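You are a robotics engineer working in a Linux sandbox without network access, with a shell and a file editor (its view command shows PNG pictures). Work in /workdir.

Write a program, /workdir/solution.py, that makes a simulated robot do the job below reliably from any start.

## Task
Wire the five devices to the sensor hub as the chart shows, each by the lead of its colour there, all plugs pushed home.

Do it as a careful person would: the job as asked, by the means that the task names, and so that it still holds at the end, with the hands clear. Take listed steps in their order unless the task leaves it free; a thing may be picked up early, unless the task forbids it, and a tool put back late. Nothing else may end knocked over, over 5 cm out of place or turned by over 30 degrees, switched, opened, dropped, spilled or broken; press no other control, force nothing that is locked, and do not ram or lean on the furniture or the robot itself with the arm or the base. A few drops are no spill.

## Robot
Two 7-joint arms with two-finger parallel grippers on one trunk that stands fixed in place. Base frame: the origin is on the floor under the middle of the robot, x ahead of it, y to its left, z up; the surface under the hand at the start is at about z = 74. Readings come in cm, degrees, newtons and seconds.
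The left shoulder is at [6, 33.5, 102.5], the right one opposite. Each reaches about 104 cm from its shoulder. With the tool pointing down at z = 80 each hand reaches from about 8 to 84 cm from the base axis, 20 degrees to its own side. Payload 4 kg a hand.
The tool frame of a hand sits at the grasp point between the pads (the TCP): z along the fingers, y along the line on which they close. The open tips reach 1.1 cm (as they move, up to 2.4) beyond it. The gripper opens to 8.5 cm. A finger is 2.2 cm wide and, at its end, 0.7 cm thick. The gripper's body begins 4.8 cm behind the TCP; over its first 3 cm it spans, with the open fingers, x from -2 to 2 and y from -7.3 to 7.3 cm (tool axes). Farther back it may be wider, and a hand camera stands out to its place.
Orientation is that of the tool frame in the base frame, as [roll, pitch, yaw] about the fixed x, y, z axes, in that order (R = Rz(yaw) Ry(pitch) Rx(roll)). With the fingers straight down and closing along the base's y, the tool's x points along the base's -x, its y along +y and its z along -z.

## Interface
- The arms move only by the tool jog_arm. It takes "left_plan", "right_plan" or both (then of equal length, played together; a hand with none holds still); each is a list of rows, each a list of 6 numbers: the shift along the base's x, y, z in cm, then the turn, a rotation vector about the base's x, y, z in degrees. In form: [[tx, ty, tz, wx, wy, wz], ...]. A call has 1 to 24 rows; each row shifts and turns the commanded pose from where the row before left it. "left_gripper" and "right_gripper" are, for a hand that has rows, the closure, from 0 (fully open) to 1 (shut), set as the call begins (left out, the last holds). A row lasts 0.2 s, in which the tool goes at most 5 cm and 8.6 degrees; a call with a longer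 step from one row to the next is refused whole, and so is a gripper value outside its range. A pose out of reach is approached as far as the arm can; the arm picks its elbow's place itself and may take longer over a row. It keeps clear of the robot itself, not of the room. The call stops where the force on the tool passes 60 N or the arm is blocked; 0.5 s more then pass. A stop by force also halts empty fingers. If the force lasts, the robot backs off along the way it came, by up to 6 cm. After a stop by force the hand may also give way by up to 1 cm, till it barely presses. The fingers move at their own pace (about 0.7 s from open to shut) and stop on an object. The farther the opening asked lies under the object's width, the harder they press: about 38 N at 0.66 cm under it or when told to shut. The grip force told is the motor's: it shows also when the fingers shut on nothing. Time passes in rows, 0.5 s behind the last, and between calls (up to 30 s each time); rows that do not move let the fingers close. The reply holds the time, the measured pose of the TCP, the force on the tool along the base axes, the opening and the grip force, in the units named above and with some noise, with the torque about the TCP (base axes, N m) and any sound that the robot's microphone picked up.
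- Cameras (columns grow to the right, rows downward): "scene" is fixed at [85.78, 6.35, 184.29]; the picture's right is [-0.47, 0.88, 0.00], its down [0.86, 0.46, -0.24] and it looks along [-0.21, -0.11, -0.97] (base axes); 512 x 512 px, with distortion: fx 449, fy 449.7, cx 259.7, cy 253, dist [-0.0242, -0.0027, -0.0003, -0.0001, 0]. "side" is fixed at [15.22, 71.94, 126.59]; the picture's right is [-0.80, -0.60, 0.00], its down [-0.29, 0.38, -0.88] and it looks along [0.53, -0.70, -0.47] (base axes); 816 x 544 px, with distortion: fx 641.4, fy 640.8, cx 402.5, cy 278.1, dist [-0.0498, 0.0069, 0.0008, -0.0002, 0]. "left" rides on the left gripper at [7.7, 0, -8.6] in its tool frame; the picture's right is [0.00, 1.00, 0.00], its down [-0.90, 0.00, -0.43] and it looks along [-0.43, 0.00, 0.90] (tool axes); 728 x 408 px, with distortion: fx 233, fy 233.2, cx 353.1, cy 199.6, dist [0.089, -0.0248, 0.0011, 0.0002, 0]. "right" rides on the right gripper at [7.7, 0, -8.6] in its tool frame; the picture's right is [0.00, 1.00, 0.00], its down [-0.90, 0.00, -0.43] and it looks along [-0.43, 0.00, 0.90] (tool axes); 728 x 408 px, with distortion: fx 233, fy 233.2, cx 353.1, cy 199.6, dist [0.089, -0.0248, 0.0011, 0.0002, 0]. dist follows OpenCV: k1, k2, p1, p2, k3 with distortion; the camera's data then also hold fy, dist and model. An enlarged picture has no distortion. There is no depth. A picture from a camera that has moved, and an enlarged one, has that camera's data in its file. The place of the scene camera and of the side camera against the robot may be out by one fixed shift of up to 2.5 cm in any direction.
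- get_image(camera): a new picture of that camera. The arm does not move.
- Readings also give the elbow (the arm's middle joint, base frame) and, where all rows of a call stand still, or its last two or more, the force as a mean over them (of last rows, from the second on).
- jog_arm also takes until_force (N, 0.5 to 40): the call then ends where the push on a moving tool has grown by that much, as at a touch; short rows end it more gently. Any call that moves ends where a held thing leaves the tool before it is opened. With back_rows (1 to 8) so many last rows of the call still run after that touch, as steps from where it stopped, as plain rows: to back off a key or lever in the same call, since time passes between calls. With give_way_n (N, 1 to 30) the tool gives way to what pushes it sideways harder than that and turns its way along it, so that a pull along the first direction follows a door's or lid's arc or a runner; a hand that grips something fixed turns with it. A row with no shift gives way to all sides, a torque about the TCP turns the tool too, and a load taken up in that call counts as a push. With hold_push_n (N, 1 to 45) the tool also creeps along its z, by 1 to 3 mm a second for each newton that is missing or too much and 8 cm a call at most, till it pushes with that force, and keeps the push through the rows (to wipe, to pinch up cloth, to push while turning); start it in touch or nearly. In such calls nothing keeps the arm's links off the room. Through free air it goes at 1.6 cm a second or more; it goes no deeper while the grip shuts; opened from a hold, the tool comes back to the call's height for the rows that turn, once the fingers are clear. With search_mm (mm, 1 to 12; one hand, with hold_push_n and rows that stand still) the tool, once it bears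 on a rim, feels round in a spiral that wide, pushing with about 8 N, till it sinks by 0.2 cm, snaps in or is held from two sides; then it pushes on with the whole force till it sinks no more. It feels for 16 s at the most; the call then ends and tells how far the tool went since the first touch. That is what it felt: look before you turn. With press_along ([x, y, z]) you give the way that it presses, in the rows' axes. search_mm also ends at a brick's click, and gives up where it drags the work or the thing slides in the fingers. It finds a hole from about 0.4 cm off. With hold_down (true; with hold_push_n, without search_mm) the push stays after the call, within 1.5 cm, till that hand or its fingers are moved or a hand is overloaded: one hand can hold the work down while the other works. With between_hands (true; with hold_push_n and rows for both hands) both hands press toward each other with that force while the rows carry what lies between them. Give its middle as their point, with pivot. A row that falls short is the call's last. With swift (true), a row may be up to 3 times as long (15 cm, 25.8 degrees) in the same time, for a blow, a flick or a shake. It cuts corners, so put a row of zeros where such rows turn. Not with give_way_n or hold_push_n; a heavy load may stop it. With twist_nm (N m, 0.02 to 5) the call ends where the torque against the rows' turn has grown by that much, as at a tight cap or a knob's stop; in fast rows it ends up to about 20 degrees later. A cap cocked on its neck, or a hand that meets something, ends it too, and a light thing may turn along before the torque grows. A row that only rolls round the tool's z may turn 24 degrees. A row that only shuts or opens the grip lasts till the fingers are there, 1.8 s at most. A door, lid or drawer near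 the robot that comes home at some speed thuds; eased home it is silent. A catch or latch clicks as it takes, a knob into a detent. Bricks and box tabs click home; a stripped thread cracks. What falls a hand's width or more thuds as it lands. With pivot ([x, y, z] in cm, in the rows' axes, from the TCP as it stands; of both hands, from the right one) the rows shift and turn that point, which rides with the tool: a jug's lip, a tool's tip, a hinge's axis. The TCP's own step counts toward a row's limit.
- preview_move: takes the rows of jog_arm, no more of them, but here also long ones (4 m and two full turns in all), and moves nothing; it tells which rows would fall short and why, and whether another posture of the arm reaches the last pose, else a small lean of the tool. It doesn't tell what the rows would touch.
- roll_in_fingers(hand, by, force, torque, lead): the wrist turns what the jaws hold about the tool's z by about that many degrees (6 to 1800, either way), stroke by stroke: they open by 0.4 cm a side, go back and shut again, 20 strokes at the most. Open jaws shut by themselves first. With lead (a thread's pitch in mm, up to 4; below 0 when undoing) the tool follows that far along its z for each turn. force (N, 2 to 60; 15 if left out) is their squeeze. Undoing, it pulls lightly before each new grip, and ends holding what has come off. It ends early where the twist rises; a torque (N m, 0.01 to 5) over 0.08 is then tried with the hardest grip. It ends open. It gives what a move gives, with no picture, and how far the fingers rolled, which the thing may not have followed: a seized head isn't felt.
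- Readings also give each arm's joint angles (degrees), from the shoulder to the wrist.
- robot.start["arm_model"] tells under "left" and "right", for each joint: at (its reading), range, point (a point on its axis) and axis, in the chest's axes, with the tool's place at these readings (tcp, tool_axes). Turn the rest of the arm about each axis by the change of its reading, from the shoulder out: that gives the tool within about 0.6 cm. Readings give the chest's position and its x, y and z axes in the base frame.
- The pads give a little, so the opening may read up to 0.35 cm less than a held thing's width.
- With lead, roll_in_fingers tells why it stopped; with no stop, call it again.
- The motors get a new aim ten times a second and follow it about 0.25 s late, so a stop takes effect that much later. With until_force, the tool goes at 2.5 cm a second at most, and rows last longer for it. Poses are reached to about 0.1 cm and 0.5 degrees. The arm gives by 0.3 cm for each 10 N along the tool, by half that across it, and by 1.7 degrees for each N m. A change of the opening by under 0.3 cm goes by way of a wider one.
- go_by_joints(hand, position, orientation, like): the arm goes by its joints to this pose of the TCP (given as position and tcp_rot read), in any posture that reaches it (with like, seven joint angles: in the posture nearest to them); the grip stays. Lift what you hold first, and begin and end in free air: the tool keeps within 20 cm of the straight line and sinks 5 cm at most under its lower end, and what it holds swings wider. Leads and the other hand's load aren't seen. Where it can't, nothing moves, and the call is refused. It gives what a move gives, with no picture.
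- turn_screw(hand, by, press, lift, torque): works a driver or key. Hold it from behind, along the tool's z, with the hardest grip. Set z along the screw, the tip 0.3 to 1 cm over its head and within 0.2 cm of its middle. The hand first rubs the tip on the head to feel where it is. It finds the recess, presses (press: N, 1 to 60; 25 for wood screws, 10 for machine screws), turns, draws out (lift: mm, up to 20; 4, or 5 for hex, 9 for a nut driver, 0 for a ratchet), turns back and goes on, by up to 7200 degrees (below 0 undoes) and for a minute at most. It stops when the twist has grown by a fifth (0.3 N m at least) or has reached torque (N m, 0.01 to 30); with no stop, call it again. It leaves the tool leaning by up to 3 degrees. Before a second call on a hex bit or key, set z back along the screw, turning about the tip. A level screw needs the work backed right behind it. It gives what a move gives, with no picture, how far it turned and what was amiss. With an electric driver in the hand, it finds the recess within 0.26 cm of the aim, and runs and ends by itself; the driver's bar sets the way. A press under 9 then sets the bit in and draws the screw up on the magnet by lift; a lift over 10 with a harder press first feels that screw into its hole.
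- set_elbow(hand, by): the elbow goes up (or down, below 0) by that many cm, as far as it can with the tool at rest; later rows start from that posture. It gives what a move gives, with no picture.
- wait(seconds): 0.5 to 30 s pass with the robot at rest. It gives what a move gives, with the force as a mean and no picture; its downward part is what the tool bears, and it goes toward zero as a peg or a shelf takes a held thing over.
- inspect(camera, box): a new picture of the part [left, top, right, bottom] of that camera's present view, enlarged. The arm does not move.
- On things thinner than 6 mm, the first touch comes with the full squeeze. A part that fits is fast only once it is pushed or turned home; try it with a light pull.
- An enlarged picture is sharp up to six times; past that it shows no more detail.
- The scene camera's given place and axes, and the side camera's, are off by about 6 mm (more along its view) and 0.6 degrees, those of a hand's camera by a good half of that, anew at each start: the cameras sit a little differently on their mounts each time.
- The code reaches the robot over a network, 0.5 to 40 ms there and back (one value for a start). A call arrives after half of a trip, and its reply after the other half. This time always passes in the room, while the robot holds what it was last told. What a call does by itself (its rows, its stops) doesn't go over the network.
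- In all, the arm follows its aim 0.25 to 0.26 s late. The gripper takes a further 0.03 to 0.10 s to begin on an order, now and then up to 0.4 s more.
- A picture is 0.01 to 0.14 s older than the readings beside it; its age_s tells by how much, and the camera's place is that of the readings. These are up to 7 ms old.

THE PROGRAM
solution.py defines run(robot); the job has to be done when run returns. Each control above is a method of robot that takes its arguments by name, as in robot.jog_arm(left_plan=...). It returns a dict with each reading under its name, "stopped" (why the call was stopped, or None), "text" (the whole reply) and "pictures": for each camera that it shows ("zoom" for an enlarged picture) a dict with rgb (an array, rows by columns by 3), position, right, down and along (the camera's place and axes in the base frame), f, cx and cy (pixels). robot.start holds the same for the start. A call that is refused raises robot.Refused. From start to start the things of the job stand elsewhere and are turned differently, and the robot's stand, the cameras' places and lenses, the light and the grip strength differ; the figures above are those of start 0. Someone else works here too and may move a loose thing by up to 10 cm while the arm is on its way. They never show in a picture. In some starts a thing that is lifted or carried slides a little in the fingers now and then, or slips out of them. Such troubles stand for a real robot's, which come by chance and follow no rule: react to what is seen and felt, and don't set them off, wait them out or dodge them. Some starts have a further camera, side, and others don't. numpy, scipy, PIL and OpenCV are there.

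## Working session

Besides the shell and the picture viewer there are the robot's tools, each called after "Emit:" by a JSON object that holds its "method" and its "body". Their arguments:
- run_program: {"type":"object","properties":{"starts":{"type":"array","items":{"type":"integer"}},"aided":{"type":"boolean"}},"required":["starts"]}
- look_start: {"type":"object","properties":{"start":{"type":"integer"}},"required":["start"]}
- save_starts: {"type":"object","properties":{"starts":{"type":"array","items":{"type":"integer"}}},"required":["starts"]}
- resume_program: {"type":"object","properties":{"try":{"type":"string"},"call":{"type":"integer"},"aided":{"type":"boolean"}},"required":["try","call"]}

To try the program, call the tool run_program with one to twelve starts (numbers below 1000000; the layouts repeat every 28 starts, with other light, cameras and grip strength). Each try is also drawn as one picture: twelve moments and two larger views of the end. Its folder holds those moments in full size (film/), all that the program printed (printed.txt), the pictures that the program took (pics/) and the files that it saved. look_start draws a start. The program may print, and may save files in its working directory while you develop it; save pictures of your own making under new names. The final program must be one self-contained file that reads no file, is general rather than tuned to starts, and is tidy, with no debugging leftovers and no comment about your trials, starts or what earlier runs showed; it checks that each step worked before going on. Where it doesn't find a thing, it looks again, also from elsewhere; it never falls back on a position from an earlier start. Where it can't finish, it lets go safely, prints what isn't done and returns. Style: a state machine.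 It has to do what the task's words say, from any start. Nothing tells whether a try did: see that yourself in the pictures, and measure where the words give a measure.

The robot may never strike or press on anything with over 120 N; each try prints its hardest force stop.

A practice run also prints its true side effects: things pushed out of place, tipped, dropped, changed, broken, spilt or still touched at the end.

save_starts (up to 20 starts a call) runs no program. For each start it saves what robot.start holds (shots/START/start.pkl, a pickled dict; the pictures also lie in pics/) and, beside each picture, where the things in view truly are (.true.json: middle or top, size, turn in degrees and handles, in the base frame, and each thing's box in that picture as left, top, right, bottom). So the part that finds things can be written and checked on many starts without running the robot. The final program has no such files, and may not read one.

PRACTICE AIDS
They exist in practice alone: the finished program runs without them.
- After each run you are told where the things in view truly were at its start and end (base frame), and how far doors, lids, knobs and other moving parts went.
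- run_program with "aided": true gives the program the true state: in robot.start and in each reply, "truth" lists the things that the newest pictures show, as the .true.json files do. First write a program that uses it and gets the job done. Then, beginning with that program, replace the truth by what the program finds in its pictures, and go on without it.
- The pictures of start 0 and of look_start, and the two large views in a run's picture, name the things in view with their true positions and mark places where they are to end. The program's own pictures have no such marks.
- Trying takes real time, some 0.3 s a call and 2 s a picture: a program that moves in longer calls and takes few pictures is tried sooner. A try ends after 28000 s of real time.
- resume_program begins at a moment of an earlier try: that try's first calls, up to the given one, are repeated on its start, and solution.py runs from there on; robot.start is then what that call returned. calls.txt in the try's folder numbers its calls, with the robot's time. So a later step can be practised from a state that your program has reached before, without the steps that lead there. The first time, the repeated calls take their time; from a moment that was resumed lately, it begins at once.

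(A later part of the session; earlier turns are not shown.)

```bash
cd /workdir; cat src/a_head.py src/b_arm.py
```

```text
"""Wire five devices to a sensor hub as a wiring chart shows.

Both hand cameras are calibrated on the board's sockets and the chart is read. Each lead is then
picked up by one plug, passed to the other hand, caught by its hanging plug, and pushed home at the
device and at the hub. Lengths are in cm, angles in degrees, places in the robot's base frame.
"""
import re
from collections import namedtuple

import cv2
import numpy as np
from scipy.optimize import least_squares, linear_sum_assignment
from scipy.spatial.transform import Rotation

UP, LEVEL = np.array([0.0, 0.0, 1.0]), np.array([1.0, 1.0, 0.0])
SIDE = {"left": 1, "right": -1}
OTHER = {"left": "right", "right": "left"}
SHOULDER = (6.0, 33.5)
TABLE_Z = 74.0

# The board: rings of the hub's ports and of the devices, from the top of the middle port's ring.
HUB_HEIGHT = 4.3
PORT_PITCH = 4.2
HOLE_RADIUS, RING_RADIUS = 0.45, 0.95
RINGS = np.array([[0, PORT_PITCH * (2 - k), 0] for k in range(5)]
                 + [[10, 20 - 10 * k, z] for k, z in enumerate((2.2, 2.2, 0.8, 1.4, 1.2))])
WALL_Y, TABLE_EDGE_X = -61.5, -14.0
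# Its blocks as (least x, most x, middle y, half width, top): the plate, the hub and the devices.
PLATE = (-4.3, 13.5, 0, 26, -3.5)
BLOCKS = [(-3.5, 1.5, 0, 10.7, -0.4)] + [(7.3, 11.5, y, half, z - 0.4)
                                         for (_, y, z), half in zip(RINGS[5:], (1.7, 1.7, 3.2, 1.7, 2.4))]

# A plug, measured back from the tip of its pin.
PIN_END, COLLAR_END, BODY_END, PLUG_END = 1.2, 2.42, 4.58, 5.6
PIN_RADIUS, CORNER_RADIUS, REAR_RADIUS = 0.39, 0.855, 0.79
ENTERED, HOME_DEPTH = 0.45, 1.25      # how far the tip is in its socket

# The grip for plugging in: the plug leans from the fingers towards the hand's camera.
LEAN = 35.0
NOSE = np.array([np.sin(np.radians(LEAN)), 0.0, np.cos(np.radians(LEAN))])
ACROSS = np.array([NOSE[2], 0.0, -NOSE[0]])
GRIP_BACK, PASS_BACK = 4.9, 5.3

# The grip for picking up, across the collar; and corners of the gripper at its opening, finger tips first.
COLLAR_BACK, COLLAR_DEPTH, PICK_GAP = 1.15, 1.8, 3.2
GRIPPER = np.array([[middle + a * x, b * y, z] for middle, x, y, z in (
    (0, 1.1, 2.3, 2.25), (0, 1.1, 1.6, 2.25), (0, 1.2, 3.0, -1.2), (0, 1.8, 5.5, -4.6), (7.7, 2.0, 2.4, -6.4))
    for a in (-1, 1) for b in (-1, 1)])


class Setback(Exception):
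    """A step did not work out as planned."""


# ---------------------------------------------------------------- geometry

def unit(v):
    v = np.asarray(v, float)
    return v / np.linalg.norm(v, axis=-1, keepdims=True)


def turn(rotvec):
    return Rotation.from_rotvec(rotvec, degrees=True).as_matrix()


def rotvec(matrix):
    return Rotation.from_matrix(matrix).as_rotvec(degrees=True)


def heading(azimuth):
    return np.array([np.cos(np.radians(azimuth)), np.sin(np.radians(azimuth)), 0.0])


def square_to(v, axis):
    """The direction of the part of v that is square to the axis."""
    return unit(v - axis * np.sum(v * axis, axis=-1, keepdims=True))


def tool_axes(z, x):
    x = square_to(x, z)
    return np.column_stack([x, np.cross(z, x), z])


def aim(azimuth, tilt):
    """Fingers tilted from straight down towards the azimuth, with the camera behind them."""
    return turn(azimuth * UP) @ turn([0, -tilt, 0]) @ np.diag([-1.0, 1.0, -1.0])


def leaning_grip(plug, forward, back):
    """The tool's pose on a plug's body, so far behind its tip, with the fingers leaning forward of it."""
    axes = tool_axes(NOSE[2] * plug.nose + NOSE[0] * square_to(forward, plug.nose), plug.nose)
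    return plug.at(back) + 0.75 * axes @ ACROSS, axes


def collar_grip(plug, height=0.0):
    """The tool's pose above a lying plug's collar, with the camera over the cable."""
    nose = unit(unit(plug.nose * LEVEL) + np.clip(plug.nose[2], -0.35, 0.35) * UP)
    axes = tool_axes(square_to(-UP, nose), -nose)
    return plug.at(COLLAR_BACK) - COLLAR_DEPTH * axes[:, 2] + height * UP, axes


def high_above(plug):
    """The pose in free air, well within reach, from which the hand comes down on a lying plug."""
    position, axes = collar_grip(plug, 12)
    return np.clip(position, [45, -np.inf, 101], [62, np.inf, np.inf]), axes


# ---------------------------------------------------------------- arms

class Arm:
    """The kinematics of one arm, to foresee the postures that a move leads to."""

    def __init__(self, start, hand):
        model, chest = start["arm_model"][hand], np.array(start["chest position"])
        self.side = SIDE[hand]
        self.zero, self.range = np.array(model["at"]), np.array(model["range"])
        self.points, self.axes = np.array(model["point"]) + chest, unit(model["axis"])
        self.tcp, self.tool = np.array(model["tcp"]) + chest, np.array(model["tool_axes"]).T

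    def forward(self, joints):
        """The tool's place and axes, and each joint's point and axis."""
        rotation, shift, points, axes = np.eye(3), np.zeros(3), [], []
        for point, own in zip(self.points, turn(self.axes * (joints - self.zero)[:, None])):
            points.append(rotation @ point + shift)
            rotation = rotation @ own
            shift = points[-1] - rotation @ point
            axes.append(rotation @ self.axes[len(axes)])
        return rotation @ self.tcp + shift, rotation @ self.tool, np.array(points), np.array(axes)

    def jacobian(self, joints):
        tcp, tool, points, axes = self.forward(joints)
        return tcp, tool, np.vstack([np.cross(axes, tcp - points).T, 20 * axes.T])

    def follow(self, joints, poses):
        """The joint angles along a path of the tool, each step taken with the least joint motion."""
        trace = []
        for position, axes in poses:
            for _ in range(2):
                tcp, tool, jacobian = self.jacobian(joints)
                error = np.r_[position - tcp, 20 * np.radians(rotvec(axes @ tool.T))]
                step = jacobian.T @ np.linalg.solve(jacobian @ jacobian.T + 0.5 * np.eye(6), error)
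                joints = joints + np.degrees(step)
            trace.append(joints)
        return np.array(trace)

    def elbow(self, joints):
        return self.forward(joints)[2][3]

    def swivel(self, joints):
        """How far the elbow is swung outwards from its highest place, about the line to the wrist."""
        shoulder, elbow, wrist = self.forward(joints)[2][[1, 3, 5]]
        up = square_to(UP, unit(wrist - shoulder))
        out = self.side * np.cross(up, unit(wrist - shoulder))
        return np.degrees(np.arctan2((elbow - shoulder) @ out, (elbow - shoulder) @ up))

    def swung(self, joints, least):
        """Postures with the tool at rest and the elbow swung, down to the least swivel; the nearest first."""
        tcp, tool, jacobian = self.jacobian(joints)
        now, found = self.swivel(joints), []
        for sign in (1, -1):
            posture, way = joints, sign * np.linalg.svd(jacobian)[2][-1]
            for steps in range(1, 16):
                free = np.linalg.svd(self.jacobian(posture)[2])[2][-1]
                way = free * np.sign(free @ way)
                posture = self.follow(posture + 10 * way, [(tcp, tool)])[-1]
                if not min(least, now) < self.swivel(posture) < max(70, now) or self.margin(posture) < 2:
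                    break
                found.append((steps, posture))
        return [posture for _, posture in sorted(found, key=lambda entry: entry[0])]

    def margin(self, joints):
        return min((joints - self.range[:, 0]).min(), (self.range[:, 1] - joints).min())

    def strain(self, trace, wall):
        """How far postures come too near a joint's stop, a straight shoulder or wrist, or the wall."""
        nearest = min(self.elbow(joints)[1] for joints in trace[::2]) if self.side < 0 else np.inf
        lacks = [8 - self.margin(trace), 12 - trace[:, 1].min(), 14 - trace[:, 5].min(), 6 * (wall + 10 - nearest)]
        return np.maximum(lacks, 0).sum()

    def posture(self, position, axes, out, wall):
        """Joint angles for a pose of the tool with the elbow high and about so far out; None if there are none."""
        def misfit(joints):
            tcp, tool, points, _ = self.forward(joints)
            return np.r_[position - tcp, 0.3 * rotvec(axes @ tool.T), min(points[3, 1] - wall - 11, 0),
                         0.03 * (points[3, 1] - max(self.side * out, wall + 12))]

        low, high = [-100, 12, -150, 5, -165, -112, -165], [100, 90, 60, 140, 165, 112, 165]
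        best = min((least_squares(misfit, [-20, 30, -50, 90, 20, 60, roll], bounds=(low, high), max_nfev=25)
                    for roll in (120, 0, -120)), key=lambda fit: fit.cost)
        return best.x if np.linalg.norm(best.fun[:7]) < 0.5 else None


def path(start, goal, extra_roll, shares):
    """Poses between two poses: the fingers swing the short way while the tool rolls evenly."""
    (p0, r0), (p1, r1) = start, goal
    normal = np.cross(r0[:, 2], r1[:, 2])
    sine = np.linalg.norm(normal)
    swing = normal / max(sine, 1e-9) * np.degrees(np.arctan2(sine, r0[:, 2] @ r1[:, 2]))
    roll = rotvec((turn(swing) @ r0).T @ r1)[2]
    roll -= extra_roll * np.sign(roll)
    poses = [(p0 + t * (p1 - p0), turn(t * swing) @ r0 @ turn(t * roll * UP)) for t in shares]
    return poses, np.hypot(np.linalg.norm(swing), roll)


class Rig:
    """The robot's hands and their cameras."""

    def __init__(self, robot):
        self.robot, self.state = robot, robot.start
        self.arm = {hand: Arm(robot.start, hand) for hand in SIDE}
        self.lens = {hand: View(robot.start["pictures"][hand]) for hand in SIDE}
        self.mount = {}
        for hand, view in self.lens.items():
            position, axes = self.pose(hand)
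            self.mount[hand] = axes.T @ (view.position - position), axes.T @ view.axes
        self.correction = {hand: np.zeros(6) for hand in SIDE}
        self.wall = -np.inf
        self.sounds = set()

    def pose(self, hand):
        return (np.array(self.state[hand + "_position"], float),
                Rotation.from_euler("xyz", self.state[hand + "_tcp_rot"], degrees=True).as_matrix())

    def joints(self, hand):
        return np.array(self.state[hand + "_joint angles"], float)

    def opening(self, hand):
        return self.state[hand + "_opening"]

    def call(self, control, **arguments):
        try:
            self.state = {**self.state, **getattr(self.robot, control)(**arguments)}
        except self.robot.Refused as refusal:
            raise Setback(f"{control} was refused: {refusal}") from None
        for line in self.state["text"].splitlines():
            self.sounds.update(re.findall(r"\w+", line) if line.startswith("heard") else ())
        return self.state

    def heard(self, sound):
        """Whether a sound was heard since this was last asked."""
        found = sound in self.sounds
        self.sounds.discard(sound)
        return found

    def strain(self, hand, posture, goal, extra_roll):
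        """How ill the arm would fare on a straight move that begins in this posture."""
        arm, start = self.arm[hand], self.pose(hand)
        steps = 3 + int(path(start, goal, extra_roll, [])[1] / 8 + np.linalg.norm(goal[0] - start[0]) / 4)
        return arm.strain(arm.follow(posture, path(start, goal, extra_roll, np.linspace(0, 1, steps))[0]), self.wall)

    def prepare(self, hand, goal):
        """Set the elbow so that the arm can follow a move; gives the extra roll that the move needs."""
        arm, start, joints = self.arm[hand], self.pose(hand), self.joints(hand)
        angle = path(start, goal, 0, [])[1]
        if angle < 10 and np.linalg.norm(goal[0] - start[0]) < 4:
            return 0
        extra = min((0, 360) if angle > 60 else (0,), key=lambda roll: self.strain(hand, joints, goal, roll) + roll / 36)
        least, best, free = self.strain(hand, joints, goal, extra), joints, start[0][2] > 97
        for posture in arm.swung(joints, -12 if free else 15) if least > 0.5 else ():
            strain = self.strain(hand, posture, goal, extra)
            if strain < least - 0.5:
                least, best = strain, posture
            if least <= 0.5:
                break
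        rise = arm.elbow(best)[2] - arm.elbow(joints)[2]
        if best is not joints and free and min(arm.swivel(best), arm.swivel(joints)) < 30:
            self.go(hand, *start, best)     # near its top, the elbow's height says little about its place
        elif abs(rise) > 0.2:
            self.call("set_elbow", hand=hand, by=float(rise))
        return extra

    def move(self, goals, speed=4.5, gap=None, ease=0, touch=None):
        """Move hands in straight lines to their (position, axes); ease spreads start and stop over rows.

        With touch, the move ends where it meets that force. Tells whether it got all the way.
        """
        extra, count = {}, 1
        for hand, goal in goals.items():
            extra[hand] = self.prepare(hand, goal)
            angle = path(self.pose(hand), goal, extra[hand], [])[1]
            length = np.linalg.norm(goal[0] - self.pose(hand)[0])
            count = max(count, int(np.ceil(max(length / speed, angle / 8.4))))
        weights = np.convolve(np.ones(count), np.ones(ease + 1))
        shares = np.r_[0, np.cumsum(weights) / weights.sum(), 1]
        rows, options = {}, {"until_force": touch} if touch else {}
        for hand, goal in goals.items():
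            poses = path(self.pose(hand), goal, extra[hand], shares)[0]
            rows[hand] = np.array([[*(b[0] - a[0]), *rotvec(b[1] @ a[1].T)] for a, b in zip(poses, poses[1:])])
            options.update({hand + "_gripper": 1 - gap / 8.5} if gap else {})
        for first in range(0, len(shares) - 1, 24):
            plans = {hand + "_plan": plan[first:first + 24].round(4).tolist() for hand, plan in rows.items()}
            if self.call("jog_arm", **plans, **options)["stopped"]:
                if touch:
                    return False
                raise Setback("a move was stopped: " + self.state["stopped"])
        for hand, (position, axes) in goals.items():
            reached, reached_axes = self.pose(hand)
            if np.linalg.norm(reached - position) > 2 or np.linalg.norm(rotvec(axes @ reached_axes.T)) > 8:
                raise Setback(f"the {hand} hand fell short of its goal")
        return True

    def shift(self, hand, by, **options):
        position, axes = self.pose(hand)
        return self.move({hand: (position + by, axes)}, **options)

    def travel(self, hand, position, axes, out=45):
        """Take a hand through free air to a pose, in a fresh posture with the elbow about so far out."""
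        posture = self.arm[hand].posture(position, axes, out, self.wall)
        if posture is None:
            raise Setback(f"a place is out of the {hand} hand's reach")
        self.go(hand, position, axes, posture)

    def go(self, hand, position, axes, posture):
        self.call("go_by_joints", hand=hand, position=position.tolist(), like=posture.tolist(),
                  orientation=Rotation.from_matrix(axes).as_euler("xyz", degrees=True).tolist())
        if self.state["stopped"]:
            raise Setback("a move was stopped: " + self.state["stopped"])

    def reach(self, goals, **options):
        """Take hands to poses in free air: straight where the arm can follow, else by the joints."""
        for hand, goal in goals.items():
            if self.strain(hand, self.joints(hand), goal, 0) > 10:
                self.travel(hand, *goal)
        self.move(goals, **options)

    def grip(self, hand, gap):
        self.call("jog_arm", **{hand + "_plan": [[0] * 6], hand + "_gripper": 1 - gap / 8.5})

    def camera(self, hand):
        """The hand's camera where it stands now, without a picture."""
        (position, axes), (offset, facing) = self.pose(hand), self.mount[hand]
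        return self.lens[hand].placed(position + axes @ offset, axes @ facing).corrected(self.correction[hand])

    def look(self, hand):
        return View(self.call("get_image", camera=hand)["pictures"][hand]).corrected(self.correction[hand])

    def zoom(self, hand, points, margin):
        """An enlarged picture that holds the points with a margin in cm; None if they are out of view."""
        camera, points = self.camera(hand), np.atleast_2d(points)
        depth = camera.depth(points).min()
        if depth < 3:
            return None
        pixels, pad = camera.project(points), margin * camera.fx / depth
        size = np.array(camera.rgb.shape[1::-1])
        low, high = np.clip(pixels.min(0) - pad, 0, size), np.clip(pixels.max(0) + pad, 0, size)
        if (high - low).min() < 16:
            return None
        reply = self.call("inspect", camera=hand, box=[int(v) for v in (*low, *high)])
        return View(reply["pictures"]["zoom"]).corrected(self.correction[hand])
```

```bash
cd /workdir; cat src/c_view.py src/d_board.py src/e_chart.py src/f_plug.py
```

```text
# ---------------------------------------------------------------- pictures

class View:
    """A picture together with its camera."""

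    def __init__(self, picture):
        self.rgb = picture["rgb"]
        self.position = np.array(picture["position"], float)
        self.axes = Rotation.from_matrix(np.column_stack([picture[k] for k in ("right", "down", "along")])).as_matrix()
        self.fx, self.fy = picture["f"], picture.get("fy", picture["f"])
        self.centre = np.array([picture["cx"], picture["cy"]]) - 0.5
        self.distortion = picture.get("dist")
        self.told = self.position, self.axes

    def placed(self, position, axes):
        other = View.__new__(View)
        other.__dict__.update(self.__dict__, position=position, axes=axes, told=(position, axes))
        return other

    def corrected(self, correction):
        """This view with its told place put right by a shift and a turn in the camera's own axes."""
        position, axes = self.told
        other = self.placed(position + axes @ correction[:3], axes @ turn(correction[3:]))
        other.told = self.told
        return other

    def depth(self, points):
        return (points - self.position) @ self.axes[:, 2]

    def project(self, points):
        local = (points - self.position) @ self.axes
        depth = np.maximum(local[..., 2], 0.1)
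        x, y = local[..., 0] / depth, local[..., 1] / depth
        if self.distortion is not None:
            k1, k2, p1, p2, k3 = self.distortion
            r2 = np.minimum(x * x + y * y, 3.5)
            radial = 1 + r2 * (k1 + r2 * (k2 + r2 * k3))
            x, y = (x * radial + 2 * p1 * x * y + p2 * (r2 + 2 * x * x),
                    y * radial + p1 * (r2 + 2 * y * y) + 2 * p2 * x * y)
        return np.stack([self.fx * x, self.fy * y], -1) + self.centre

    def shows(self, points, border=2):
        pixels = self.project(points)
        return np.all((pixels >= border) & (pixels <= np.array(self.rgb.shape[1::-1]) - 1 - border), -1)

    def sample(self, points, image=None):
        """The picture's values where a two-dimensional array of points shows."""
        return pick(self.rgb if image is None else image, self.project(points))


def grid(centre, right, down, width, height, step):
    """Points of a flat patch, as rows by columns."""
    across, along = (np.arange(-n, n + 1) * step for n in (round(width / step / 2), round(height / step / 2)))
    return centre + across[None, :, None] * np.asarray(right) + along[:, None, None] * np.asarray(down)


def likeness(image, pattern, floor):
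    """The correlation of a pattern with each part of an image; parts flatter than floor count less."""
    pattern, ones = pattern - pattern.mean(), np.full_like(pattern, 1 / pattern.size)
    mean, square = (cv2.matchTemplate(values, ones, cv2.TM_CCORR) for values in (image, image * image))
    spread = np.sqrt(np.maximum(square - mean * mean, 0) + floor ** 2)
    return cv2.matchTemplate(image, pattern, cv2.TM_CCORR) / (spread * pattern.std() * pattern.size)


def pick(image, pixels):
    return cv2.remap(image, np.float32(pixels), None, cv2.INTER_LINEAR)


def climb(score, seeds, strides, reach, rounds):
    """Let each seed climb to a better score within reach of zero; gives them and their scores, best first."""
    random, reach = np.random.default_rng(0), np.asarray(reach, float)
    count, size = seeds.shape
    root = np.tile(strides, (count, 1, 1))
    for _ in range(rounds):
        steps = random.normal(size=(count, 64, size)) @ root
        steps[:, 0] = 0
        guesses = np.clip(seeds[:, None] + steps, -reach, reach)
        scores = score(guesses.reshape(-1, size)).reshape(count, -1)
        best = np.take_along_axis(guesses, np.argsort(-scores)[:, :10, None], 1)
        best[:, 1:] -= seeds[:, None]
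        spreads = best[:, 1:].transpose(0, 2, 1) @ best[:, 1:] / 9
        root = np.linalg.cholesky(0.6 * spreads + 0.4 * root.transpose(0, 2, 1) @ root + 1e-9 * np.eye(size))
        seeds, root = best[:, 0], root.transpose(0, 2, 1)
    order = np.argsort(-scores.max(1))
    return seeds[order], scores.max(1)[order]


def search(score, reach, count, seeds=12, rounds=8):
    """Scatter guesses within reach of zero and let the best few climb."""
    reach = np.asarray(reach, float)
    guesses = reach * np.random.default_rng(0).uniform(-1, 1, (count, len(reach)))
    scores = np.concatenate([score(part) for part in np.array_split(guesses, 1 + count // 1000)])
    return climb(score, guesses[np.argsort(-scores)[:seeds]], np.diag(reach) * count ** (-1 / len(reach)), reach, rounds)


def tone(rgb):
    """Colour as redness, blueness and brightness, such that a change of light only shifts it."""
    red, green, blue = np.moveaxis(np.log(np.float32(rgb) + 12), -1, 0)
    return np.stack([red - green, blue - green, green], -1)


# ---------------------------------------------------------------- the board

class Board:
    """The plate with the hub and the devices; its x runs from the hub to the devices."""

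    def __init__(self, origin, yaw):
        self.origin, self.yaw = np.array(origin, float), yaw
        self.axes = turn(yaw * UP)
        self.rings = self.origin + RINGS @ self.axes.T

    def at(self, x, y, z):
        return self.origin + self.axes @ [x, y, z]

    def local(self, points):
        return (points - self.origin) @ self.axes

    def top(self, points, blocks, margin):
        """The height of the blocks, widened by a margin, or else of the table, at each point."""
        x, y, _ = np.moveaxis(self.local(points), -1, 0)
        tops = [np.where((x > near - margin) & (x < far + margin) & (np.abs(y - middle) < half + margin), top, -HUB_HEIGHT)
                for near, far, middle, half, top in blocks]
        return self.origin[2] + np.max(tops, 0)


def find_hub(view):
    """The board, roughly, from the row of five rings on the hub; None if the picture has no such row."""
    step, best, board = 0.15, 0.5, None
    along, across = np.moveaxis(grid([0, 0], [1, 0], [0, 1], 2.6, 20.6, step), -1, 0)
    radius = np.hypot(along, (across + PORT_PITCH / 2) % PORT_PITCH - PORT_PITCH / 2)
    row = cv2.GaussianBlur(np.float32((radius > HOLE_RADIUS) & (radius < RING_RADIUS)), (0, 0), 0.8)
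    for yaw in np.arange(-21, 22, 1.5):
        points = grid([52, 0, TABLE_Z + HUB_HEIGHT], heading(yaw), heading(yaw + 90), 50, 80, step)
        light = np.sqrt(view.sample(points).mean(2, dtype=np.float32))
        _, score, _, (column, line) = cv2.minMaxLoc(likeness(light, row, 0.3))
        if score > best:
            best, board = score, Board(points[line + row.shape[0] // 2, column + row.shape[1] // 2], yaw)
    return board


def spot_hole(view, centre, reach):
    """The pixel at which a socket's hole shows, within reach of centre; None if it is not clear."""
    step, rim = 0.03, HOLE_RADIUS + 0.2
    points = grid(centre, [1, 0, 0], [0, 1, 0], 2 * (reach + rim), 2 * (reach + rim), step)
    if not view.shows(grid(centre, [1, 0, 0], [0, 1, 0], 1.6, 1.6, 0.8)).all():
        return None
    light = cv2.GaussianBlur(view.sample(points, view.rgb.mean(2, dtype=np.float32)), (0, 0), 1)
    slope = np.dstack([cv2.Sobel(light, -1, 1, 0), cv2.Sobel(light, -1, 0, 1)])
    steepness = np.linalg.norm(slope, axis=2, keepdims=True)
    slope /= steepness + 0.3 * np.percentile(steepness, 95) + 1
    offsets = grid([0, 0], [1, 0], [0, 1], 2 * rim, 2 * rim, step)
    radius = np.linalg.norm(offsets, axis=2, keepdims=True) + 1e-6
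    weight = np.exp(-((radius - HOLE_RADIUS) / 0.05) ** 2)
    score = cv2.matchTemplate(slope, np.float32(offsets / radius * weight / weight.sum()), cv2.TM_CCORR)
    _, best, _, place = cv2.minMaxLoc(cv2.resize(score, None, fx=8, fy=8, interpolation=cv2.INTER_CUBIC))
    shift = ((np.array(place) + 0.5) / 8 - np.array(score.shape) / 2) * step
    return view.project(centre + [*shift, 0]) if best > 0.45 else None


def calibrate(board, views):
    """Fit the board's place and both hand cameras' corrections to the sockets seen in (hand, view) pairs."""
    def unpack(x):
        return Board(x[:3], x[3]), {"left": x[4:10], "right": x[10:]}

    def misfit(x):
        board, correction = unpack(x)
        errors = [(view.corrected(correction[hand]).project(board.rings[rings]) - pixels).ravel() / scale
                  for hand, view, rings, pixels, scale in sightings]
        return np.concatenate([*errors, x[4:] / np.tile([0.3, 0.3, 0.3, 0.4, 0.4, 0.4], 2),
                               [(x[2] - TABLE_Z - HUB_HEIGHT) / 0.3]])

    x = np.r_[board.origin, board.yaw, np.zeros(12)]
    for reach in (1.2, 0.5, 0.25):
        board, correction = unpack(x)
        sightings = []
        for hand, view in views:
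            found = {k: spot_hole(view.corrected(correction[hand]), ring, reach) for k, ring in enumerate(board.rings)}
            rings = [k for k in found if found[k] is not None]
            if rings:
                sightings.append((hand, view, rings, np.array([found[k] for k in rings]), 0.1 + view.fx / 2500))
        fit = least_squares(misfit, x, loss="cauchy", f_scale=2 + 8 * reach * (reach > 0.3))
        x = fit.x
    counts = [sum(len(rings) for seen_by, _, rings, _, _ in sightings if seen_by == hand) for hand in SIDE]
    if min(counts) < 14 or np.median(np.abs(fit.fun)) > 2:
        raise Setback("the sockets were not seen well enough")
    return unpack(x)


# ---------------------------------------------------------------- the chart

class Chart:
    """The leaning sheet: each row has a device's colour, a bar in the lead's colour and a port's number."""

    LEAN, SIZE, ROWS = 30.0, (42.0, 30.0), -8.45 + 5.05 * np.arange(5)

    def __init__(self, view):
        self.view = view
        across, down = np.moveaxis(grid([0, 1.7], [1, 0], [0, 1], 41, 25.2, 0.7), -1, 0).reshape(2, -1)
        in_row = down - self.ROWS[np.abs(down[:, None] - self.ROWS).argmin(1)]
        box = (np.abs(across - 15.25) < 4.2) & (np.abs(in_row) < 1.8)
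        bar = (np.abs(across - 4.9) < 6.1) & (np.abs(in_row - 0.75) < 0.5)
        swatch = (np.abs(across + 17.8) < 1.5) & (np.abs(in_row) < 1.65)
        words = (np.abs(in_row + 1.0 * (across > -1.5)) < 0.9) & (np.abs(across) < 18.8) & ~swatch
        ink = np.float32(box | bar | swatch)[~words] - np.mean((box | bar | swatch)[~words])
        light = cv2.GaussianBlur(view.rgb.min(2).astype(np.float32), (0, 0), view.fx / 200)

        def score(shifts):
            seen = view.sample(self.points(usual + shifts, across[~words], down[~words]), light)
            return -(seen @ ink) / ((seen.std(1) + 5) * ink.std() * ink.size)

        usual = np.array([82, 0, TABLE_Z + 13.65, 0])
        shifts, scores = search(score, [18, 24, 0.2, 24], 4000, seeds=4, rounds=10)
        if scores[0] < 0.6:
            raise Setback("the chart was not found")
        self.place = usual + shifts[0]

    def points(self, places, across, down):
        """Points of the sheet for each (x, y, z, yaw) of its middle."""
        yaw, lean = np.radians(places[:, 3]), np.radians(self.LEAN)
        ahead = np.stack([np.cos(yaw), np.sin(yaw), 0 * yaw], -1)[:, None]
        return (places[:, None, :3] + across[:, None] * np.cross(ahead, UP)
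                - down[:, None] * (np.sin(lean) * ahead + np.cos(lean) * UP))

    def top(self, points):
        """The height of the sheet and its stand at each point."""
        ahead, lean = heading(self.place[3]), np.radians(self.LEAN)
        along, across = (points - self.place[:3]) @ ahead, (points - self.place[:3]) @ np.cross(ahead, UP)
        rise = np.minimum((along + 1) / np.tan(lean), self.SIZE[1] / 2)
        return np.where((np.abs(across) < self.SIZE[0] / 2 + 1) & (along < 16), self.place[2] + rise, 0)

    def patch(self, across, down, width, height, step=0.1):
        flat = grid([across, down], [1, 0], [0, 1], width, height, step)
        return self.view.sample(self.points(self.place[None], *flat.reshape(-1, 2).T).reshape(*flat.shape[:2], 3))

    def colours(self, across, down, width, height):
        return np.array([np.median(self.patch(across, row + down, width, height), (0, 1)) for row in self.ROWS])

    def lead_colours(self):
        """Each row's lead colour, and the colour of the paper."""
        return self.colours(4.9, 0.75, 10, 0.3), np.median(self.colours(-8, 1.8, 10, 0.6), 0)

    def mismatch(self, board, view, hub_view):
        """How badly each row fits each device, by its colour, and each port, by the shape of its number."""
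        right, down = -board.axes[:, 1], -board.axes[:, 0]
        tops = [np.median(view.sample(grid(ring + 1.5 * down - 0.4 * UP, right, down, 2, 0.4, 0.1)), (0, 1))
                for ring in board.rings[5:]]
        tops, swatches = (t - t.mean(0) for t in (tone(tops), tone(self.colours(-17.8, 0, 1.6, 1.6))))
        printed = [digit(hub_view.sample(grid(ring + 2.43 * down - 0.4 * UP, right, down, 2.6, 2.4, 0.05)))
                   for ring in board.rings[:5]]
        asked = [digit(self.patch(18.15, row, 2.2, 2.2, 0.04)) for row in self.ROWS]
        return np.array([np.linalg.norm(swatches[:, None] - tops, axis=2), 1 - np.array(asked) @ np.transpose(printed)])


def digit(rgb):
    """The shape of the light figure in the middle of a patch, as a unit vector."""
    light = rgb.mean(2).astype(np.uint8)
    mask = cv2.threshold(light, 0, 1, cv2.THRESH_BINARY + cv2.THRESH_OTSU)[1]
    _, labels, boxes, middles = cv2.connectedComponentsWithStats(cv2.morphologyEx(mask, cv2.MORPH_OPEN, np.ones((3, 3))))
    if len(boxes) < 2:
        raise Setback("a port's number was not readable")
    figure = 1 + np.argmax(boxes[1:, 4] / (5 + np.linalg.norm(middles[1:] - np.array(mask.shape[::-1]) / 2, axis=1)))
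    left, top, width, height, _ = boxes[figure]
    shape = cv2.getRectSubPix(np.float32(light), (int(0.8 * height), int(height)), (left + width / 2, top + height / 2))
    shape = cv2.resize(shape, (12, 15), interpolation=cv2.INTER_AREA).ravel()
    return unit(shape - shape.mean())


def assign(mismatch, limit):
    """The best column for each row, if that is also each row's own best and good enough."""
    rows, columns = linear_sum_assignment(mismatch)
    if (columns != mismatch.argmin(1)).any() or mismatch[rows, columns].max() > limit:
        raise Setback("the chart was not readable")
    return columns


# ---------------------------------------------------------------- plugs

class Plug:
    """Where a plug is: its middle, the way it points, and how well a picture bears that out."""

    def __init__(self, middle, nose, score=0.0):
        self.middle, self.nose, self.score = np.array(middle, float), unit(nose), score

    def at(self, back):
        """The point of its axis that lies so far behind its tip."""
        return self.middle + (PLUG_END / 2 - back) * self.nose

    def halfway(self, other):
        return Plug((self.middle + other.middle) / 2, self.nose + other.nose)

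    def carried(self, position, axes):
        """This plug, given in a tool's frame, in the base frame."""
        return Plug(position + axes @ self.middle, axes @ self.nose, self.score)

    def gripped(self, position, axes):
        """This plug in the frame of a tool whose fingers have shut on it, and so have brought it midway between them."""
        return Plug((self.middle - position) @ axes * [1, 0, 1], self.nose @ axes * [1, 0, 1])


def plumb(plug, forward):
    """A hanging plug as the hand aims at it: swung about the place of the grip until it is nearly upright."""
    ways = np.array([forward, np.cross(UP, forward)])
    nose = unit(np.clip(ways @ plug.nose, [-0.1, -0.15], [0.3, 0.15]) @ ways - UP)
    return Plug(plug.at(GRIP_BACK) + (GRIP_BACK - PLUG_END / 2) * nose, nose)


def colour_match(rgb, colour, paper):
    """From 0 to 1, how well each pixel fits a colour printed on the chart's paper."""
    seen, wanted = (rgb + np.float32(1)) / np.float32(paper), np.float32(colour / paper)
    light = seen.sum(-1)
    hue, wanted_hue = seen / light[..., None], wanted / wanted.sum()
    tolerance = np.hypot(0.035 + 0.15 * np.linalg.norm(wanted_hue - 1 / 3), 0.012 / light)
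    shade = np.log(light / wanted.sum()) + 0.3
    shade /= np.where(shade > 0, 0.55, 0.8)
    return np.float32(np.exp(-0.5 * (((hue - wanted_hue) ** 2).sum(-1) / tolerance ** 2 + shade ** 2)))


def edge_field(rgb, blur):
    """For each pixel, the direction of a nearby edge as a doubled angle, at most 1 long."""
    smooth = cv2.GaussianBlur(tone(rgb), (0, 0), blur)
    x, y = (cv2.Sobel(smooth, -1, dx, 1 - dx, scale=0.3 * blur) for dx in (1, 0))
    field = np.dstack([(y * y - x * x).sum(2), -2 * (x * y).sum(2)]) / ((x * x + y * y).sum(2, keepdims=True) + 0.015)
    return cv2.GaussianBlur(field, (0, 0), blur)


def plug_shape(middles, noses, rolls, eye):
    """For many plugs: the lines that they show to the eye, the lines' weights, and points on their parts.

    A spot on a plug is (distance behind the tip, radius, angle), with 90 degrees facing the eye.
    """
    toward = square_to(eye - middles, noses)
    side, slant = np.cross(noses, toward), (noses * unit(middles - eye)).sum(-1)
    front, zero = np.sign(slant), 0 * rolls
    first, last = (rolls + 27) % 60 - 27, (rolls - 147) % 60 + 147
    corners = [first, first + 60, np.minimum(first + 120, last), last]
    outline = [(PIN_END, CORNER_RADIUS), (COLLAR_END, CORNER_RADIUS),
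               ((COLLAR_END + BODY_END) / 2, (CORNER_RADIUS + REAR_RADIUS) / 2), (BODY_END, REAR_RADIUS)]
    hidden = 0.7 * np.clip(slant / np.sqrt(1.01 - slant ** 2), 0, 1.2)
    lines = [(0.6, (0.04, PIN_RADIUS, front * a), (0.04, PIN_RADIUS, front * (a + 53))) for a in (10, 63, 117)]
    for a, b in zip(corners, corners[1:]):
        share = np.cos(np.radians(a)) - np.cos(np.radians(b))
        lines += [(weight * share, (*rim, sign * a), (*rim, sign * b))
                  for weight, rim, sign in ((1, outline[0], front), (1.3, outline[1], 1), (1, outline[3], 1))]
    for a in (0, 180):
        lines += [(1, (0.15, PIN_RADIUS, a), (PIN_END - hidden, PIN_RADIUS, a)), (0.8, (5, 0.41, a), (5.58, 0.33, a))]
    lines += [(0.9, (*start, a), (*end, a)) for a in (first, last) for start, end in zip(outline, outline[1:])]
    lines += [(0.6 * np.sin(np.radians(a)) ** 4, (*outline[0], a), (*outline[1], a)) for a in corners[1:3]]
    parts = ([(back, PIN_RADIUS, a) for back in (0.3, 0.6) for a in (55, 125)]
             + [(back, 0.78, a) for back in (1.5, 2.1) for a in (70, 110)]
             + [(back, 0.75, a) for back in (2.7, 3.45, 4.2) for a in (45, 90, 135)] + [(5.2, 0.35, 90)])

    def place(spots):
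        back, radius, angle = (np.stack([v + zero for v in values], 1)[..., None] for values in zip(*spots))
        angle = np.radians(angle)
        return (middles[:, None] + (PLUG_END / 2 - back) * noses[:, None]
                + radius * (np.cos(angle) * side[:, None] + np.sin(angle) * toward[:, None]))

    weights, starts, ends = zip(*lines)
    weights = np.stack([weight + zero for weight in weights], 1)
    return place(starts), place(ends), weights / weights.sum(1, keepdims=True), place(parts)


def fit_plug(view, colour, paper, guess, reach, side):
    """The plug that fits a picture best, near a guess.

    reach bounds the shifts along the guess's nose, along side and along the line of sight, and the
    swings of the nose towards side and square to that.
    """
    side = square_to(side, guess.nose)
    shifts = np.array([guess.nose, side, unit(guess.middle - view.position)])
    swings = np.array([guess.nose, side, np.cross(guess.nose, side)])
    scale = view.fx / view.depth(guess.middle)
    light = cv2.GaussianBlur(view.rgb, (0, 0), max(0.06 * scale, 0.5))
    dark = 1 / (1 + ((light / np.float32(paper)).mean(2) / 0.33) ** 3)
    paints = np.dstack([colour_match(light, colour, paper), dark])

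    def poses(x):
        swing, rise = np.radians(x[:, 3]), np.radians(x[:, 4])
        noses = np.stack([np.cos(swing) * np.cos(rise), np.sin(swing) * np.cos(rise), np.sin(rise)], 1)
        return guess.middle + x[:, :3] @ shifts, noses @ swings

    def scorer(blur, painted):
        edges = edge_field(view.rgb, max(blur * scale, 0.7))

        def score(x):
            starts, ends, weights, parts = plug_shape(*poses(x), x[:, 5], view.position)
            starts, ends = view.project(starts), view.project(ends)
            dx, dy = np.moveaxis(ends - starts, -1, 0)
            wanted = np.stack([dx * dx - dy * dy, 2 * dx * dy], -1) / (dx * dx + dy * dy + 0.01)[..., None]
            seen = sum(pick(edges, starts + t * (ends - starts)) for t in (0.15, 0.38, 0.62, 0.85)) / 4
            paint = view.sample(parts, paints)
            pin, collar, body = paint[:, :4, 1].mean(1), paint[:, 4:8].max(2).mean(1), paint[:, 8:, 0].mean(1)
            return ((1 - painted) * ((seen * wanted).sum(2) * weights).sum(1)
                    + painted * (0.7 * body + 0.3 * pin - 0.2 * collar))

        return score

    strides, limits = np.diag([*np.minimum(reach, [0.06, 0.06, 0.4, 3, 3]), 12]), [*reach, 90]
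    x = search(scorer(0.12, 0.4), [*reach, 30], int(np.clip(40 * np.prod(reach[:3]), 6000, 30000)))[0]
    x = climb(scorer(0.05, 0.15), x[:8], strides, limits, 12)[0]
    x = climb(scorer(0.025, 0), x[:3], strides / 2, limits, 16)[0][:1]
    middles, noses = poses(x)
    return Plug(middles[0], noses[0], scorer(0.03, 0.4)(x)[0])


def likeliest_colour(view, plug, colours, paper):
    """Which of the colours a plug's body has; its black pin tells the light, and faces that glare are left out."""
    parts = plug_shape(plug.middle[None], plug.nose[None], np.zeros(1), view.position)[3]
    spots = view.sample(parts, cv2.GaussianBlur(view.rgb, (0, 0), 1))[0] + 0.1
    pin, faces = np.sort(spots[:4].sum(1))[:2].mean(), spots[8:]
    dull = faces[np.argsort(faces.sum(1))[1:5]].mean(0) * 0.7 * colours.sum(1).min() / pin
    return np.argmax([colour_match(dull[None], colour, paper)[0] for colour in colours])


def glimpses(view, colour, paper, points):
    """Rough plugs on a level patch of points: a stretch of the colour that stands out and has a dark pin ahead."""
    step, axes = np.linalg.norm(points[0, 1] - points[0, 0]), unit(points[[0, 1], [1, 0]] - points[0, 0])
    seen = view.sample(points)
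    paint = cv2.GaussianBlur(colour_match(seen, colour, paper), (0, 0), 0.3 / step)
    tones = cv2.GaussianBlur(tone(seen), (0, 0), 0.15 / step)

    def score(nose):
        def at(image, back, aside):
            shift = axes @ ((PLUG_END / 2 - back) * nose + aside * np.cross(UP, nose)) / step
            return cv2.warpAffine(image, np.c_[np.eye(2), -shift], image.shape[1::-1], borderMode=cv2.BORDER_REPLICATE)

        left, body, right = (sum(at(tones, back, aside) for back in (2.9, 3.5, 4.1)) / 3 for aside in (-1.35, 0, 1.35))
        outline = np.minimum(np.linalg.norm(body - left, axis=2), np.linalg.norm(body - right, axis=2))
        pin, *around = (at(tones[..., 2], *spot) for spot in ((0.55, 0), (0.5, -0.95), (0.5, 0.95), (-0.6, 0)))
        dark = np.maximum(np.min(around, 0) - pin, 0)
        painted = np.min([at(paint, 3.5, 0), (at(paint, 2.9, 0) + at(paint, 4.1, 0)) / 2,
                          (at(paint, 3.5, -0.5) + at(paint, 3.5, 0.5)) / 1.6], 0)
        return painted * outline / (outline + 0.2) * (dark + 0.03) / (dark + 0.6)

    noses = np.array([heading(azimuth) for azimuth in range(0, 360, 15)])
    scores = np.array([score(nose) for nose in noses])
    best = scores.max(0) * view.shows(points)
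    peaks = (best == cv2.dilate(best, np.ones((int(3 / step),) * 2))) & (best > 0.04)
    return [Plug(*found) for found in zip(points[peaks], noses[scores.argmax(0)[peaks]], best[peaks])]
```

```bash
cd /workdir; sed -n 1,290p src/g_job.py
```

```text
# ---------------------------------------------------------------- the job

# One end of a lead: its socket's ring, the hand that plugs it in, the azimuth that this hand faces,
# and the azimuth of the socket's open side, away from the other leads.
End = namedtuple("End", "ring hand azimuth open_side")


class Lead:
    """One row of the chart: the lead of its colour, from a device to a port."""

    def __init__(self, row, device, port, board):
        self.row, self.port, self.setbacks, self.tried = row, port, 0, []
        self.y = RINGS[5 + device, 1]
        hand = "left" if self.y > RINGS[port, 1] else "right"
        side = SIDE[hand]
        shoulder = [SHOULDER[0], -side * SHOULDER[1]]
        azimuths = board.yaw + side * np.arange(10, -21, -5)
        roomy = [a for a in azimuths if np.linalg.norm((board.rings[port] - 18.5 * heading(a))[:2] - shoulder) > 31]
        to_device, to_port = board.yaw - side * (20 if abs(self.y) > 15 else 35), (roomy or azimuths[-1:])[0]
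        self.ends = End(5 + device, hand, to_device, to_device + 90 * side), End(port, OTHER[hand], to_port, to_port + 180)


class Job:
    """The state machine: each state is a method that does one step and gives the next state."""

    SETBACKS_PER_LEAD, SETBACKS_IN_ALL = 8, 25

    def __init__(self, robot):
        self.rig = Rig(robot)
        self.board = self.chart = self.lead = self.target = None
        self.leads, self.colours = [], {}
        self.grips = {}          # for each hand that holds a plug, that plug in the tool's frame
        self.picker = None       # the hand that holds its plug by the collar
        self.filled = set()      # the rings whose plugs are home
        self.setbacks = self.checks = 0

    def run(self):
        state = self.survey
        while state:
            try:
                state = state()
            except Setback as setback:
                print(f"{state.__name__}: {setback}")
                self.setbacks += 1
                if self.lead:
                    self.lead.setbacks += 1
                state = self.recover if self.setbacks < self.SETBACKS_IN_ALL + 3 else None
        self.report()

    def report(self):
        for hand in list(self.grips):
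            self.release(hand)
        if not self.leads:
            print("Not done: the board and the chart could not be made out, so nothing is wired.")
        for lead in self.leads:
            if self.open_ends(lead):
                print(f"Not done: the lead of the chart's row {lead.row + 1}, to port {lead.port + 1}, is not home.")

    # ------------------------------------------------------------ states

    def survey(self):
        """Find the board, calibrate both hand cameras on its sockets and read the chart."""
        rig, stray = self.rig, 3 * heading(120 * self.setbacks) * (self.setbacks > 0)
        board = next(filter(None, (find_hub(rig.look(hand)) for hand in SIDE)), None)
        if not board:
            rig.reach({hand: (np.array([50, 16 * side, 108]) + 2 * stray, aim(0, 5)) for hand, side in SIDE.items()})
            raise Setback("the hub was not found")
        rig.wall = board.at(0, WALL_Y, 0)[1]
        middle, views = board.origin * [1, 0.5, 1] + [3, 1, 0] + stray, []
        for hand, side in SIDE.items():
            joints = rig.joints(hand)
            if joints[2] > 0 or joints[6] < 0 or rig.arm[hand].strain(joints[None], rig.wall) > 0:
                rig.travel(hand, np.array([52, board.origin[1] + 22 * side, 106]), aim(10 * side, 0))
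        for out, height, azimuth, tilt, roll in ((12, 22, 5, 0, 0), (13, 14, 15, 0, 30), (14, 14, 25, 15, 0)):
            rig.move({hand: (middle + [0, side * out, height], turn([-side * roll, 0, 0]) @ aim(side * azimuth, tilt))
                      for hand, side in SIDE.items()}, gap=8.5)
            views += [(hand, view) for hand in SIDE for view in (rig.look(hand), rig.zoom(hand, board.rings[:5], 2)) if view]
        board, rig.correction = calibrate(board, views)
        rig.move({hand: (np.array([max(middle[0] + 5, 57), middle[1] + 12 * side, 106]), aim(0, 44))
                  for hand, side in SIDE.items()})
        mismatch = 0
        for hand in SIDE:
            corners = [board.at(x, y, z) for x, z in ((18, -4), (33, 21)) for y in (-22, 22)]
            self.chart = Chart(rig.zoom(hand, corners, 3) or rig.look(hand))
            self.colours[hand] = self.chart.lead_colours()
            wide, close = [view.corrected(rig.correction[hand]) for seen_by, view in views if seen_by == hand][:2]
            mismatch = mismatch + self.chart.mismatch(board, wide, close) / 2
        devices, ports = assign(mismatch[0], 0.45), assign(mismatch[1], 0.35)
        self.board = board
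        self.leads = sorted((Lead(row, devices[row], ports[row], board) for row in range(5)),
                            key=lambda lead: (abs(lead.y), lead.y if abs(lead.y) < 15 else -lead.y))
        return self.choose

    def choose(self):
        """Decide what comes next, from what is plugged in and what the hands hold."""
        if not all(map(self.holds, self.grips)):
            raise Setback("a plug has left the fingers")
        if self.grips:
            if self.worn_out(self.lead):
                return self.lay_down
            if self.picker:
                return self.hand_over
            return self.plug_in if len(self.grips) == len(self.open_ends(self.lead)) else self.catch
        self.lead = next((lead for lead in self.leads if self.open_ends(lead) and not self.worn_out(lead)), None)
        if not self.lead or self.rig.heard("pop"):
            return self.check
        return self.seek if len(self.open_ends(self.lead)) == 2 else self.unplug

    def seek(self):
        """Look for a plug of the lead that can be picked up, from one place after another."""
        for x, y, z, tilt in ((2, 30, 24, 0), (0, 12, 24, 0), (6, 30, 26, 20), (-3, 22, 20, 0)):
            self.rig.reach({hand: (self.board.at(x, side * y, z), aim(25 * side, tilt)) for hand, side in SIDE.items()}, gap=8.5)
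            for hand, guess in self.candidates()[:5]:
                self.lead.tried.append(guess.middle)
                plug = self.sight(hand, guess, [1.2, 1.2, 1.5, 180, 20], np.cross(UP, guess.nose), least=0.55, sure=True)
                plug = plug and self.settled(plug, hand)
                for picker in (hand, OTHER[hand]) if plug and self.room(plug) is not None else ():
                    if all(self.rig.arm[picker].posture(*pose, 42, self.rig.wall) is not None
                           for pose in (collar_grip(plug), high_above(plug))):
                        self.target = picker, plug
                        return self.pick
        raise Setback("no plug of the lead was found within reach")

    def pick(self):
        """Grip the plug across its collar and lift the lead off the bench."""
        rig, (hand, plug) = self.rig, self.target
        self.rest(OTHER[hand])
        rig.grip(hand, PICK_GAP)
        rig.travel(hand, *high_above(plug), 42)
        rig.move({hand: collar_grip(plug, 9)})
        plug = self.lying(hand, plug, 2.5)
        for attempt in range(4):
            rig.move({hand: collar_grip(plug, 3)})
            plug = self.lying(hand, plug, 2 if attempt else 1.2)
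            aside = self.room(plug)
            if aside is None:
                break
            if aside:
                plug = self.nudge(hand, plug, aside)
            elif self.lower(hand, *collar_grip(plug)) > 0.45:
                self.plough(hand, plug)
            else:
                self.close(hand, plug)
                self.picker = hand
                outwards = SIDE[hand] * np.clip(30 - SIDE[hand] * (plug.middle[1] - self.board.origin[1]), 0, 6)
                rig.shift(hand, [0, outwards, 22] - 5 * plug.nose * LEVEL, ease=1)
                return self.choose
        raise Setback("the fingers have no room round the plug")

    def hand_over(self):
        """Offer the plug nose down to the other hand, which takes it by the body."""
        rig, giver = self.rig, self.picker
        taker, side = OTHER[giver], SIDE[giver]
        offered, forward, fingers = self.station(giver)
        rig.move({giver: self.aloft(giver)}, speed=3, ease=4)
        if self.pass_back(self.measure(giver)) is None:
            return self.lay_down
        position, axes = leaning_grip(offered, forward, PASS_BACK)
        rig.grip(taker, 4)
        rig.travel(taker, position - 5 * axes[:, 2] - [0, 12 * side, 0], axes, 42)
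        rig.move({giver: self.holding(giver, offered, np.cross(offered.nose, fingers))}, speed=3, ease=4)
        back = self.pass_back(self.measure(giver))
        if back is None:
            return self.lay_down
        plug = self.grips[giver].carried(*rig.pose(giver))
        self.approach(taker, plug, forward, back, 5, gap=4)
        seen = self.sight(taker, plug, [0.6, 0.6, 0.6, 3, 3], least=0.4)
        plug = Plug((plug.middle + seen.middle) / 2, plug.nose) if seen else plug
        self.approach(taker, plug, forward, back, 1.7, gap=3, speed=2)
        self.approach(taker, plug, forward, back, 0, speed=1)
        self.close(taker, plug)
        self.release(giver)
        rig.shift(giver, -6 * rig.pose(giver)[1][:, 2])
        return self.choose

    def catch(self):
        """Hold the lead up by one plug and take the hanging one with the free hand."""
        rig, (holder,) = self.rig, self.grips
        hand, side = OTHER[holder], -SIDE[holder]
        top, forward, _ = self.station(hand)
        goal = self.holding(holder, top, np.cross(forward, top.nose))
        if np.linalg.norm(goal[0] - rig.pose(holder)[0]) > 3:
            self.rest(hand)
            rig.shift(holder, max(112 - rig.pose(holder)[0][2], 0) * UP, speed=2, ease=2)
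            rig.reach({holder: goal}, speed=2, ease=4)
        rig.grip(hand, 6)
        rig.travel(hand, np.array([51, top.at(0)[1] + 10 * side, 103]), aim(-15 * side, LEAN - 5), 47)
        plug = self.sight(hand, Plug(top.at(0) + [5.6, -5.6 * side, -22.8], -UP), [1.5, 3, 3, 12, 12])
        for shift in ([0, 0, 0], [-4, 4 * side, -3], [6, 4 * side, 0]):
            if not plug:
                rig.shift(hand, np.array(shift))
                plug = self.sight(hand, Plug(top.at(0) + [4, -side, -22], -UP), [3.5, 9, 8, 45, 45], least=0.5, sure=True)
        if not plug:
            self.measure(holder)
            raise Setback("the hanging plug was not seen")
        forward = max((heading(a * side) for a in (-25, -50, 0, -75, 15)), key=lambda way: min(way @ plug.nose, -0.25))
        self.approach(hand, plumb(plug, forward), forward, GRIP_BACK, 7, level=True, speed=3.5)
        plug = self.calm(hand, plug)
        self.approach(hand, plumb(plug, forward), forward, GRIP_BACK, 0, speed=1.5)
        plug = self.sight(hand, plug, [1, 1.5, 1.5, 10, 10]) or plug
        self.approach(hand, plumb(plug, forward), forward, GRIP_BACK, 0, speed=1)
        self.close(hand, plug)
        if not self.well_held(hand):
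            self.release(hand, 6)
            raise Setback("the plug was caught askew")
        rig.move({h: (np.array([53, top.at(0)[1] + 10 * SIDE[h], z]), aim(-15 * SIDE[h], LEAN))
                  for h, z in ((hand, 101), (holder, 105))})
        return self.choose

    def plug_in(self):
        """Push the next end home: first the device's, then the hub's."""
        rig, board, (device, port) = self.rig, self.board, self.lead.ends
        end, side = self.open_ends(self.lead)[0], SIDE[device.hand]
        if end is device:
            rig.move({device.hand: (board.at(8, self.lead.y + side, 20), aim(device.azimuth, LEAN)),
                      port.hand: (board.at(0, self.lead.y - 16 * side, 20), aim(port.azimuth + 10 * side, LEAN))})
        else:
            self.hover(end, 13, 1.5)
        if not self.insert(end):
            self.release(end.hand)
            raise Setback("the plug would not go home in this grip")
        self.filled.add(end.ring)
        self.release(end.hand, 2.6)
        fingers = rig.pose(end.hand)[1][:, 2]
        rig.shift(end.hand, -6 * fingers, speed=2.5)
        rig.shift(end.hand, 7 * UP - (5 if end is device else 2) * fingers)
        if end is device:
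            rig.move({end.hand: (board.at(4, side * 30, 24), aim(10 * side, 10))})
        return self.choose

    def unplug(self):
        """Take the plugged end of a lead whose other end has got away, to begin it anew."""
        rig, (end,) = self.rig, [end for end in self.lead.ends if end.ring in self.filled]
        plug, forward = self.seated(end), heading(end.azimuth)
        self.rest(OTHER[end.hand])
        position, axes = leaning_grip(plug, forward, GRIP_BACK)
        rig.reach({end.hand: (position - 8 * axes[:, 2] + 9 * UP, axes)}, gap=3)
        self.approach(end.hand, plug, forward, GRIP_BACK, 6)
        if not self.sight(end.hand, plug, [1, 0.5, 0.5, 5, 5], least=0.4) and self.is_empty(end.hand, end):
            self.filled.discard(end.ring)
            raise Setback("the plugged end has come out too")
        self.approach(end.hand, plug, forward, GRIP_BACK, 0, speed=1.5)
        self.close(end.hand, plug)
        self.filled.discard(end.ring)
        rig.shift(end.hand, 4 * UP, speed=0.7)
        rig.heard("pop")
        return self.choose

    def lay_down(self):
        """Put the lead back on the bench beside the board."""
        rig, board = self.rig, self.board
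        hand, *others = sorted(self.grips, key=lambda hand: -rig.pose(hand)[0][2])
        for other in others:
            self.release(other)
        if len(self.open_ends(self.lead)) == 2:
            x, y, _ = board.at(0, 35 * SIDE[hand], 0)
            high, low = (aim(180, 0),) * 2 if self.picker else (aim(10 * SIDE[hand], 15), aim(10 * SIDE[hand], -20))
            if self.picker:
                rig.move({hand: self.aloft(hand)}, speed=3, ease=4)
            else:
                rig.shift(hand, max(112 - rig.pose(hand)[0][2], 0) * UP, speed=2)
                rig.reach({hand: (np.array([max(x, 50), y, 112]), high)}, speed=3, ease=3)
            rig.move({hand: (np.array([min(x + 15, 63), y, 102]), high)}, speed=2.5, ease=3)
            rig.move({hand: (np.array([x + 1, y, TABLE_Z + 6]), low)}, speed=2.5)
            rig.shift(hand, -3.4 * UP, speed=0.5, touch=4)
        self.release(hand)
        raise Setback("the lead was put down")

    def check(self):
        """Look at every plug that should be home, and note the ones that have come out."""
        unseen = [(lead, end) for lead in self.leads for end in lead.ends if end.ring in self.filled]
        empty, self.checks = set(), self.checks + 1
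        for x, y, z, azimuth, tilt in ((-1, 20, 21, 15, 20), (6, 13, 21, 0, 35), (12, 25, 21, 0, 0)):
            if unseen:
                self.rig.reach({hand: (self.board.at(x, side * y, z), aim(-side * azimuth, tilt))
                                for hand, side in SIDE.items()}, gap=8.5)
            for lead, end in list(unseen):
                home = self.seated(end)
                for hand in sorted(SIDE, key=lambda hand: -SIDE[hand] * RINGS[end.ring, 1]):
                    plug = self.sight(hand, home, [1.5, 0.3, 0.3, 5, 5], least=0.42, lead=lead)
                    if plug and abs(plug.middle[2] - home.middle[2]) < 0.65:
                        unseen.remove((lead, end))
                        break
                    if plug and plug.score > 0.55 or self.is_empty(hand, end):
                        empty.add(end)
        lost = {end.ring for _, end in unseen if end in empty}
        self.filled -= lost
        self.rig.heard("pop")
```

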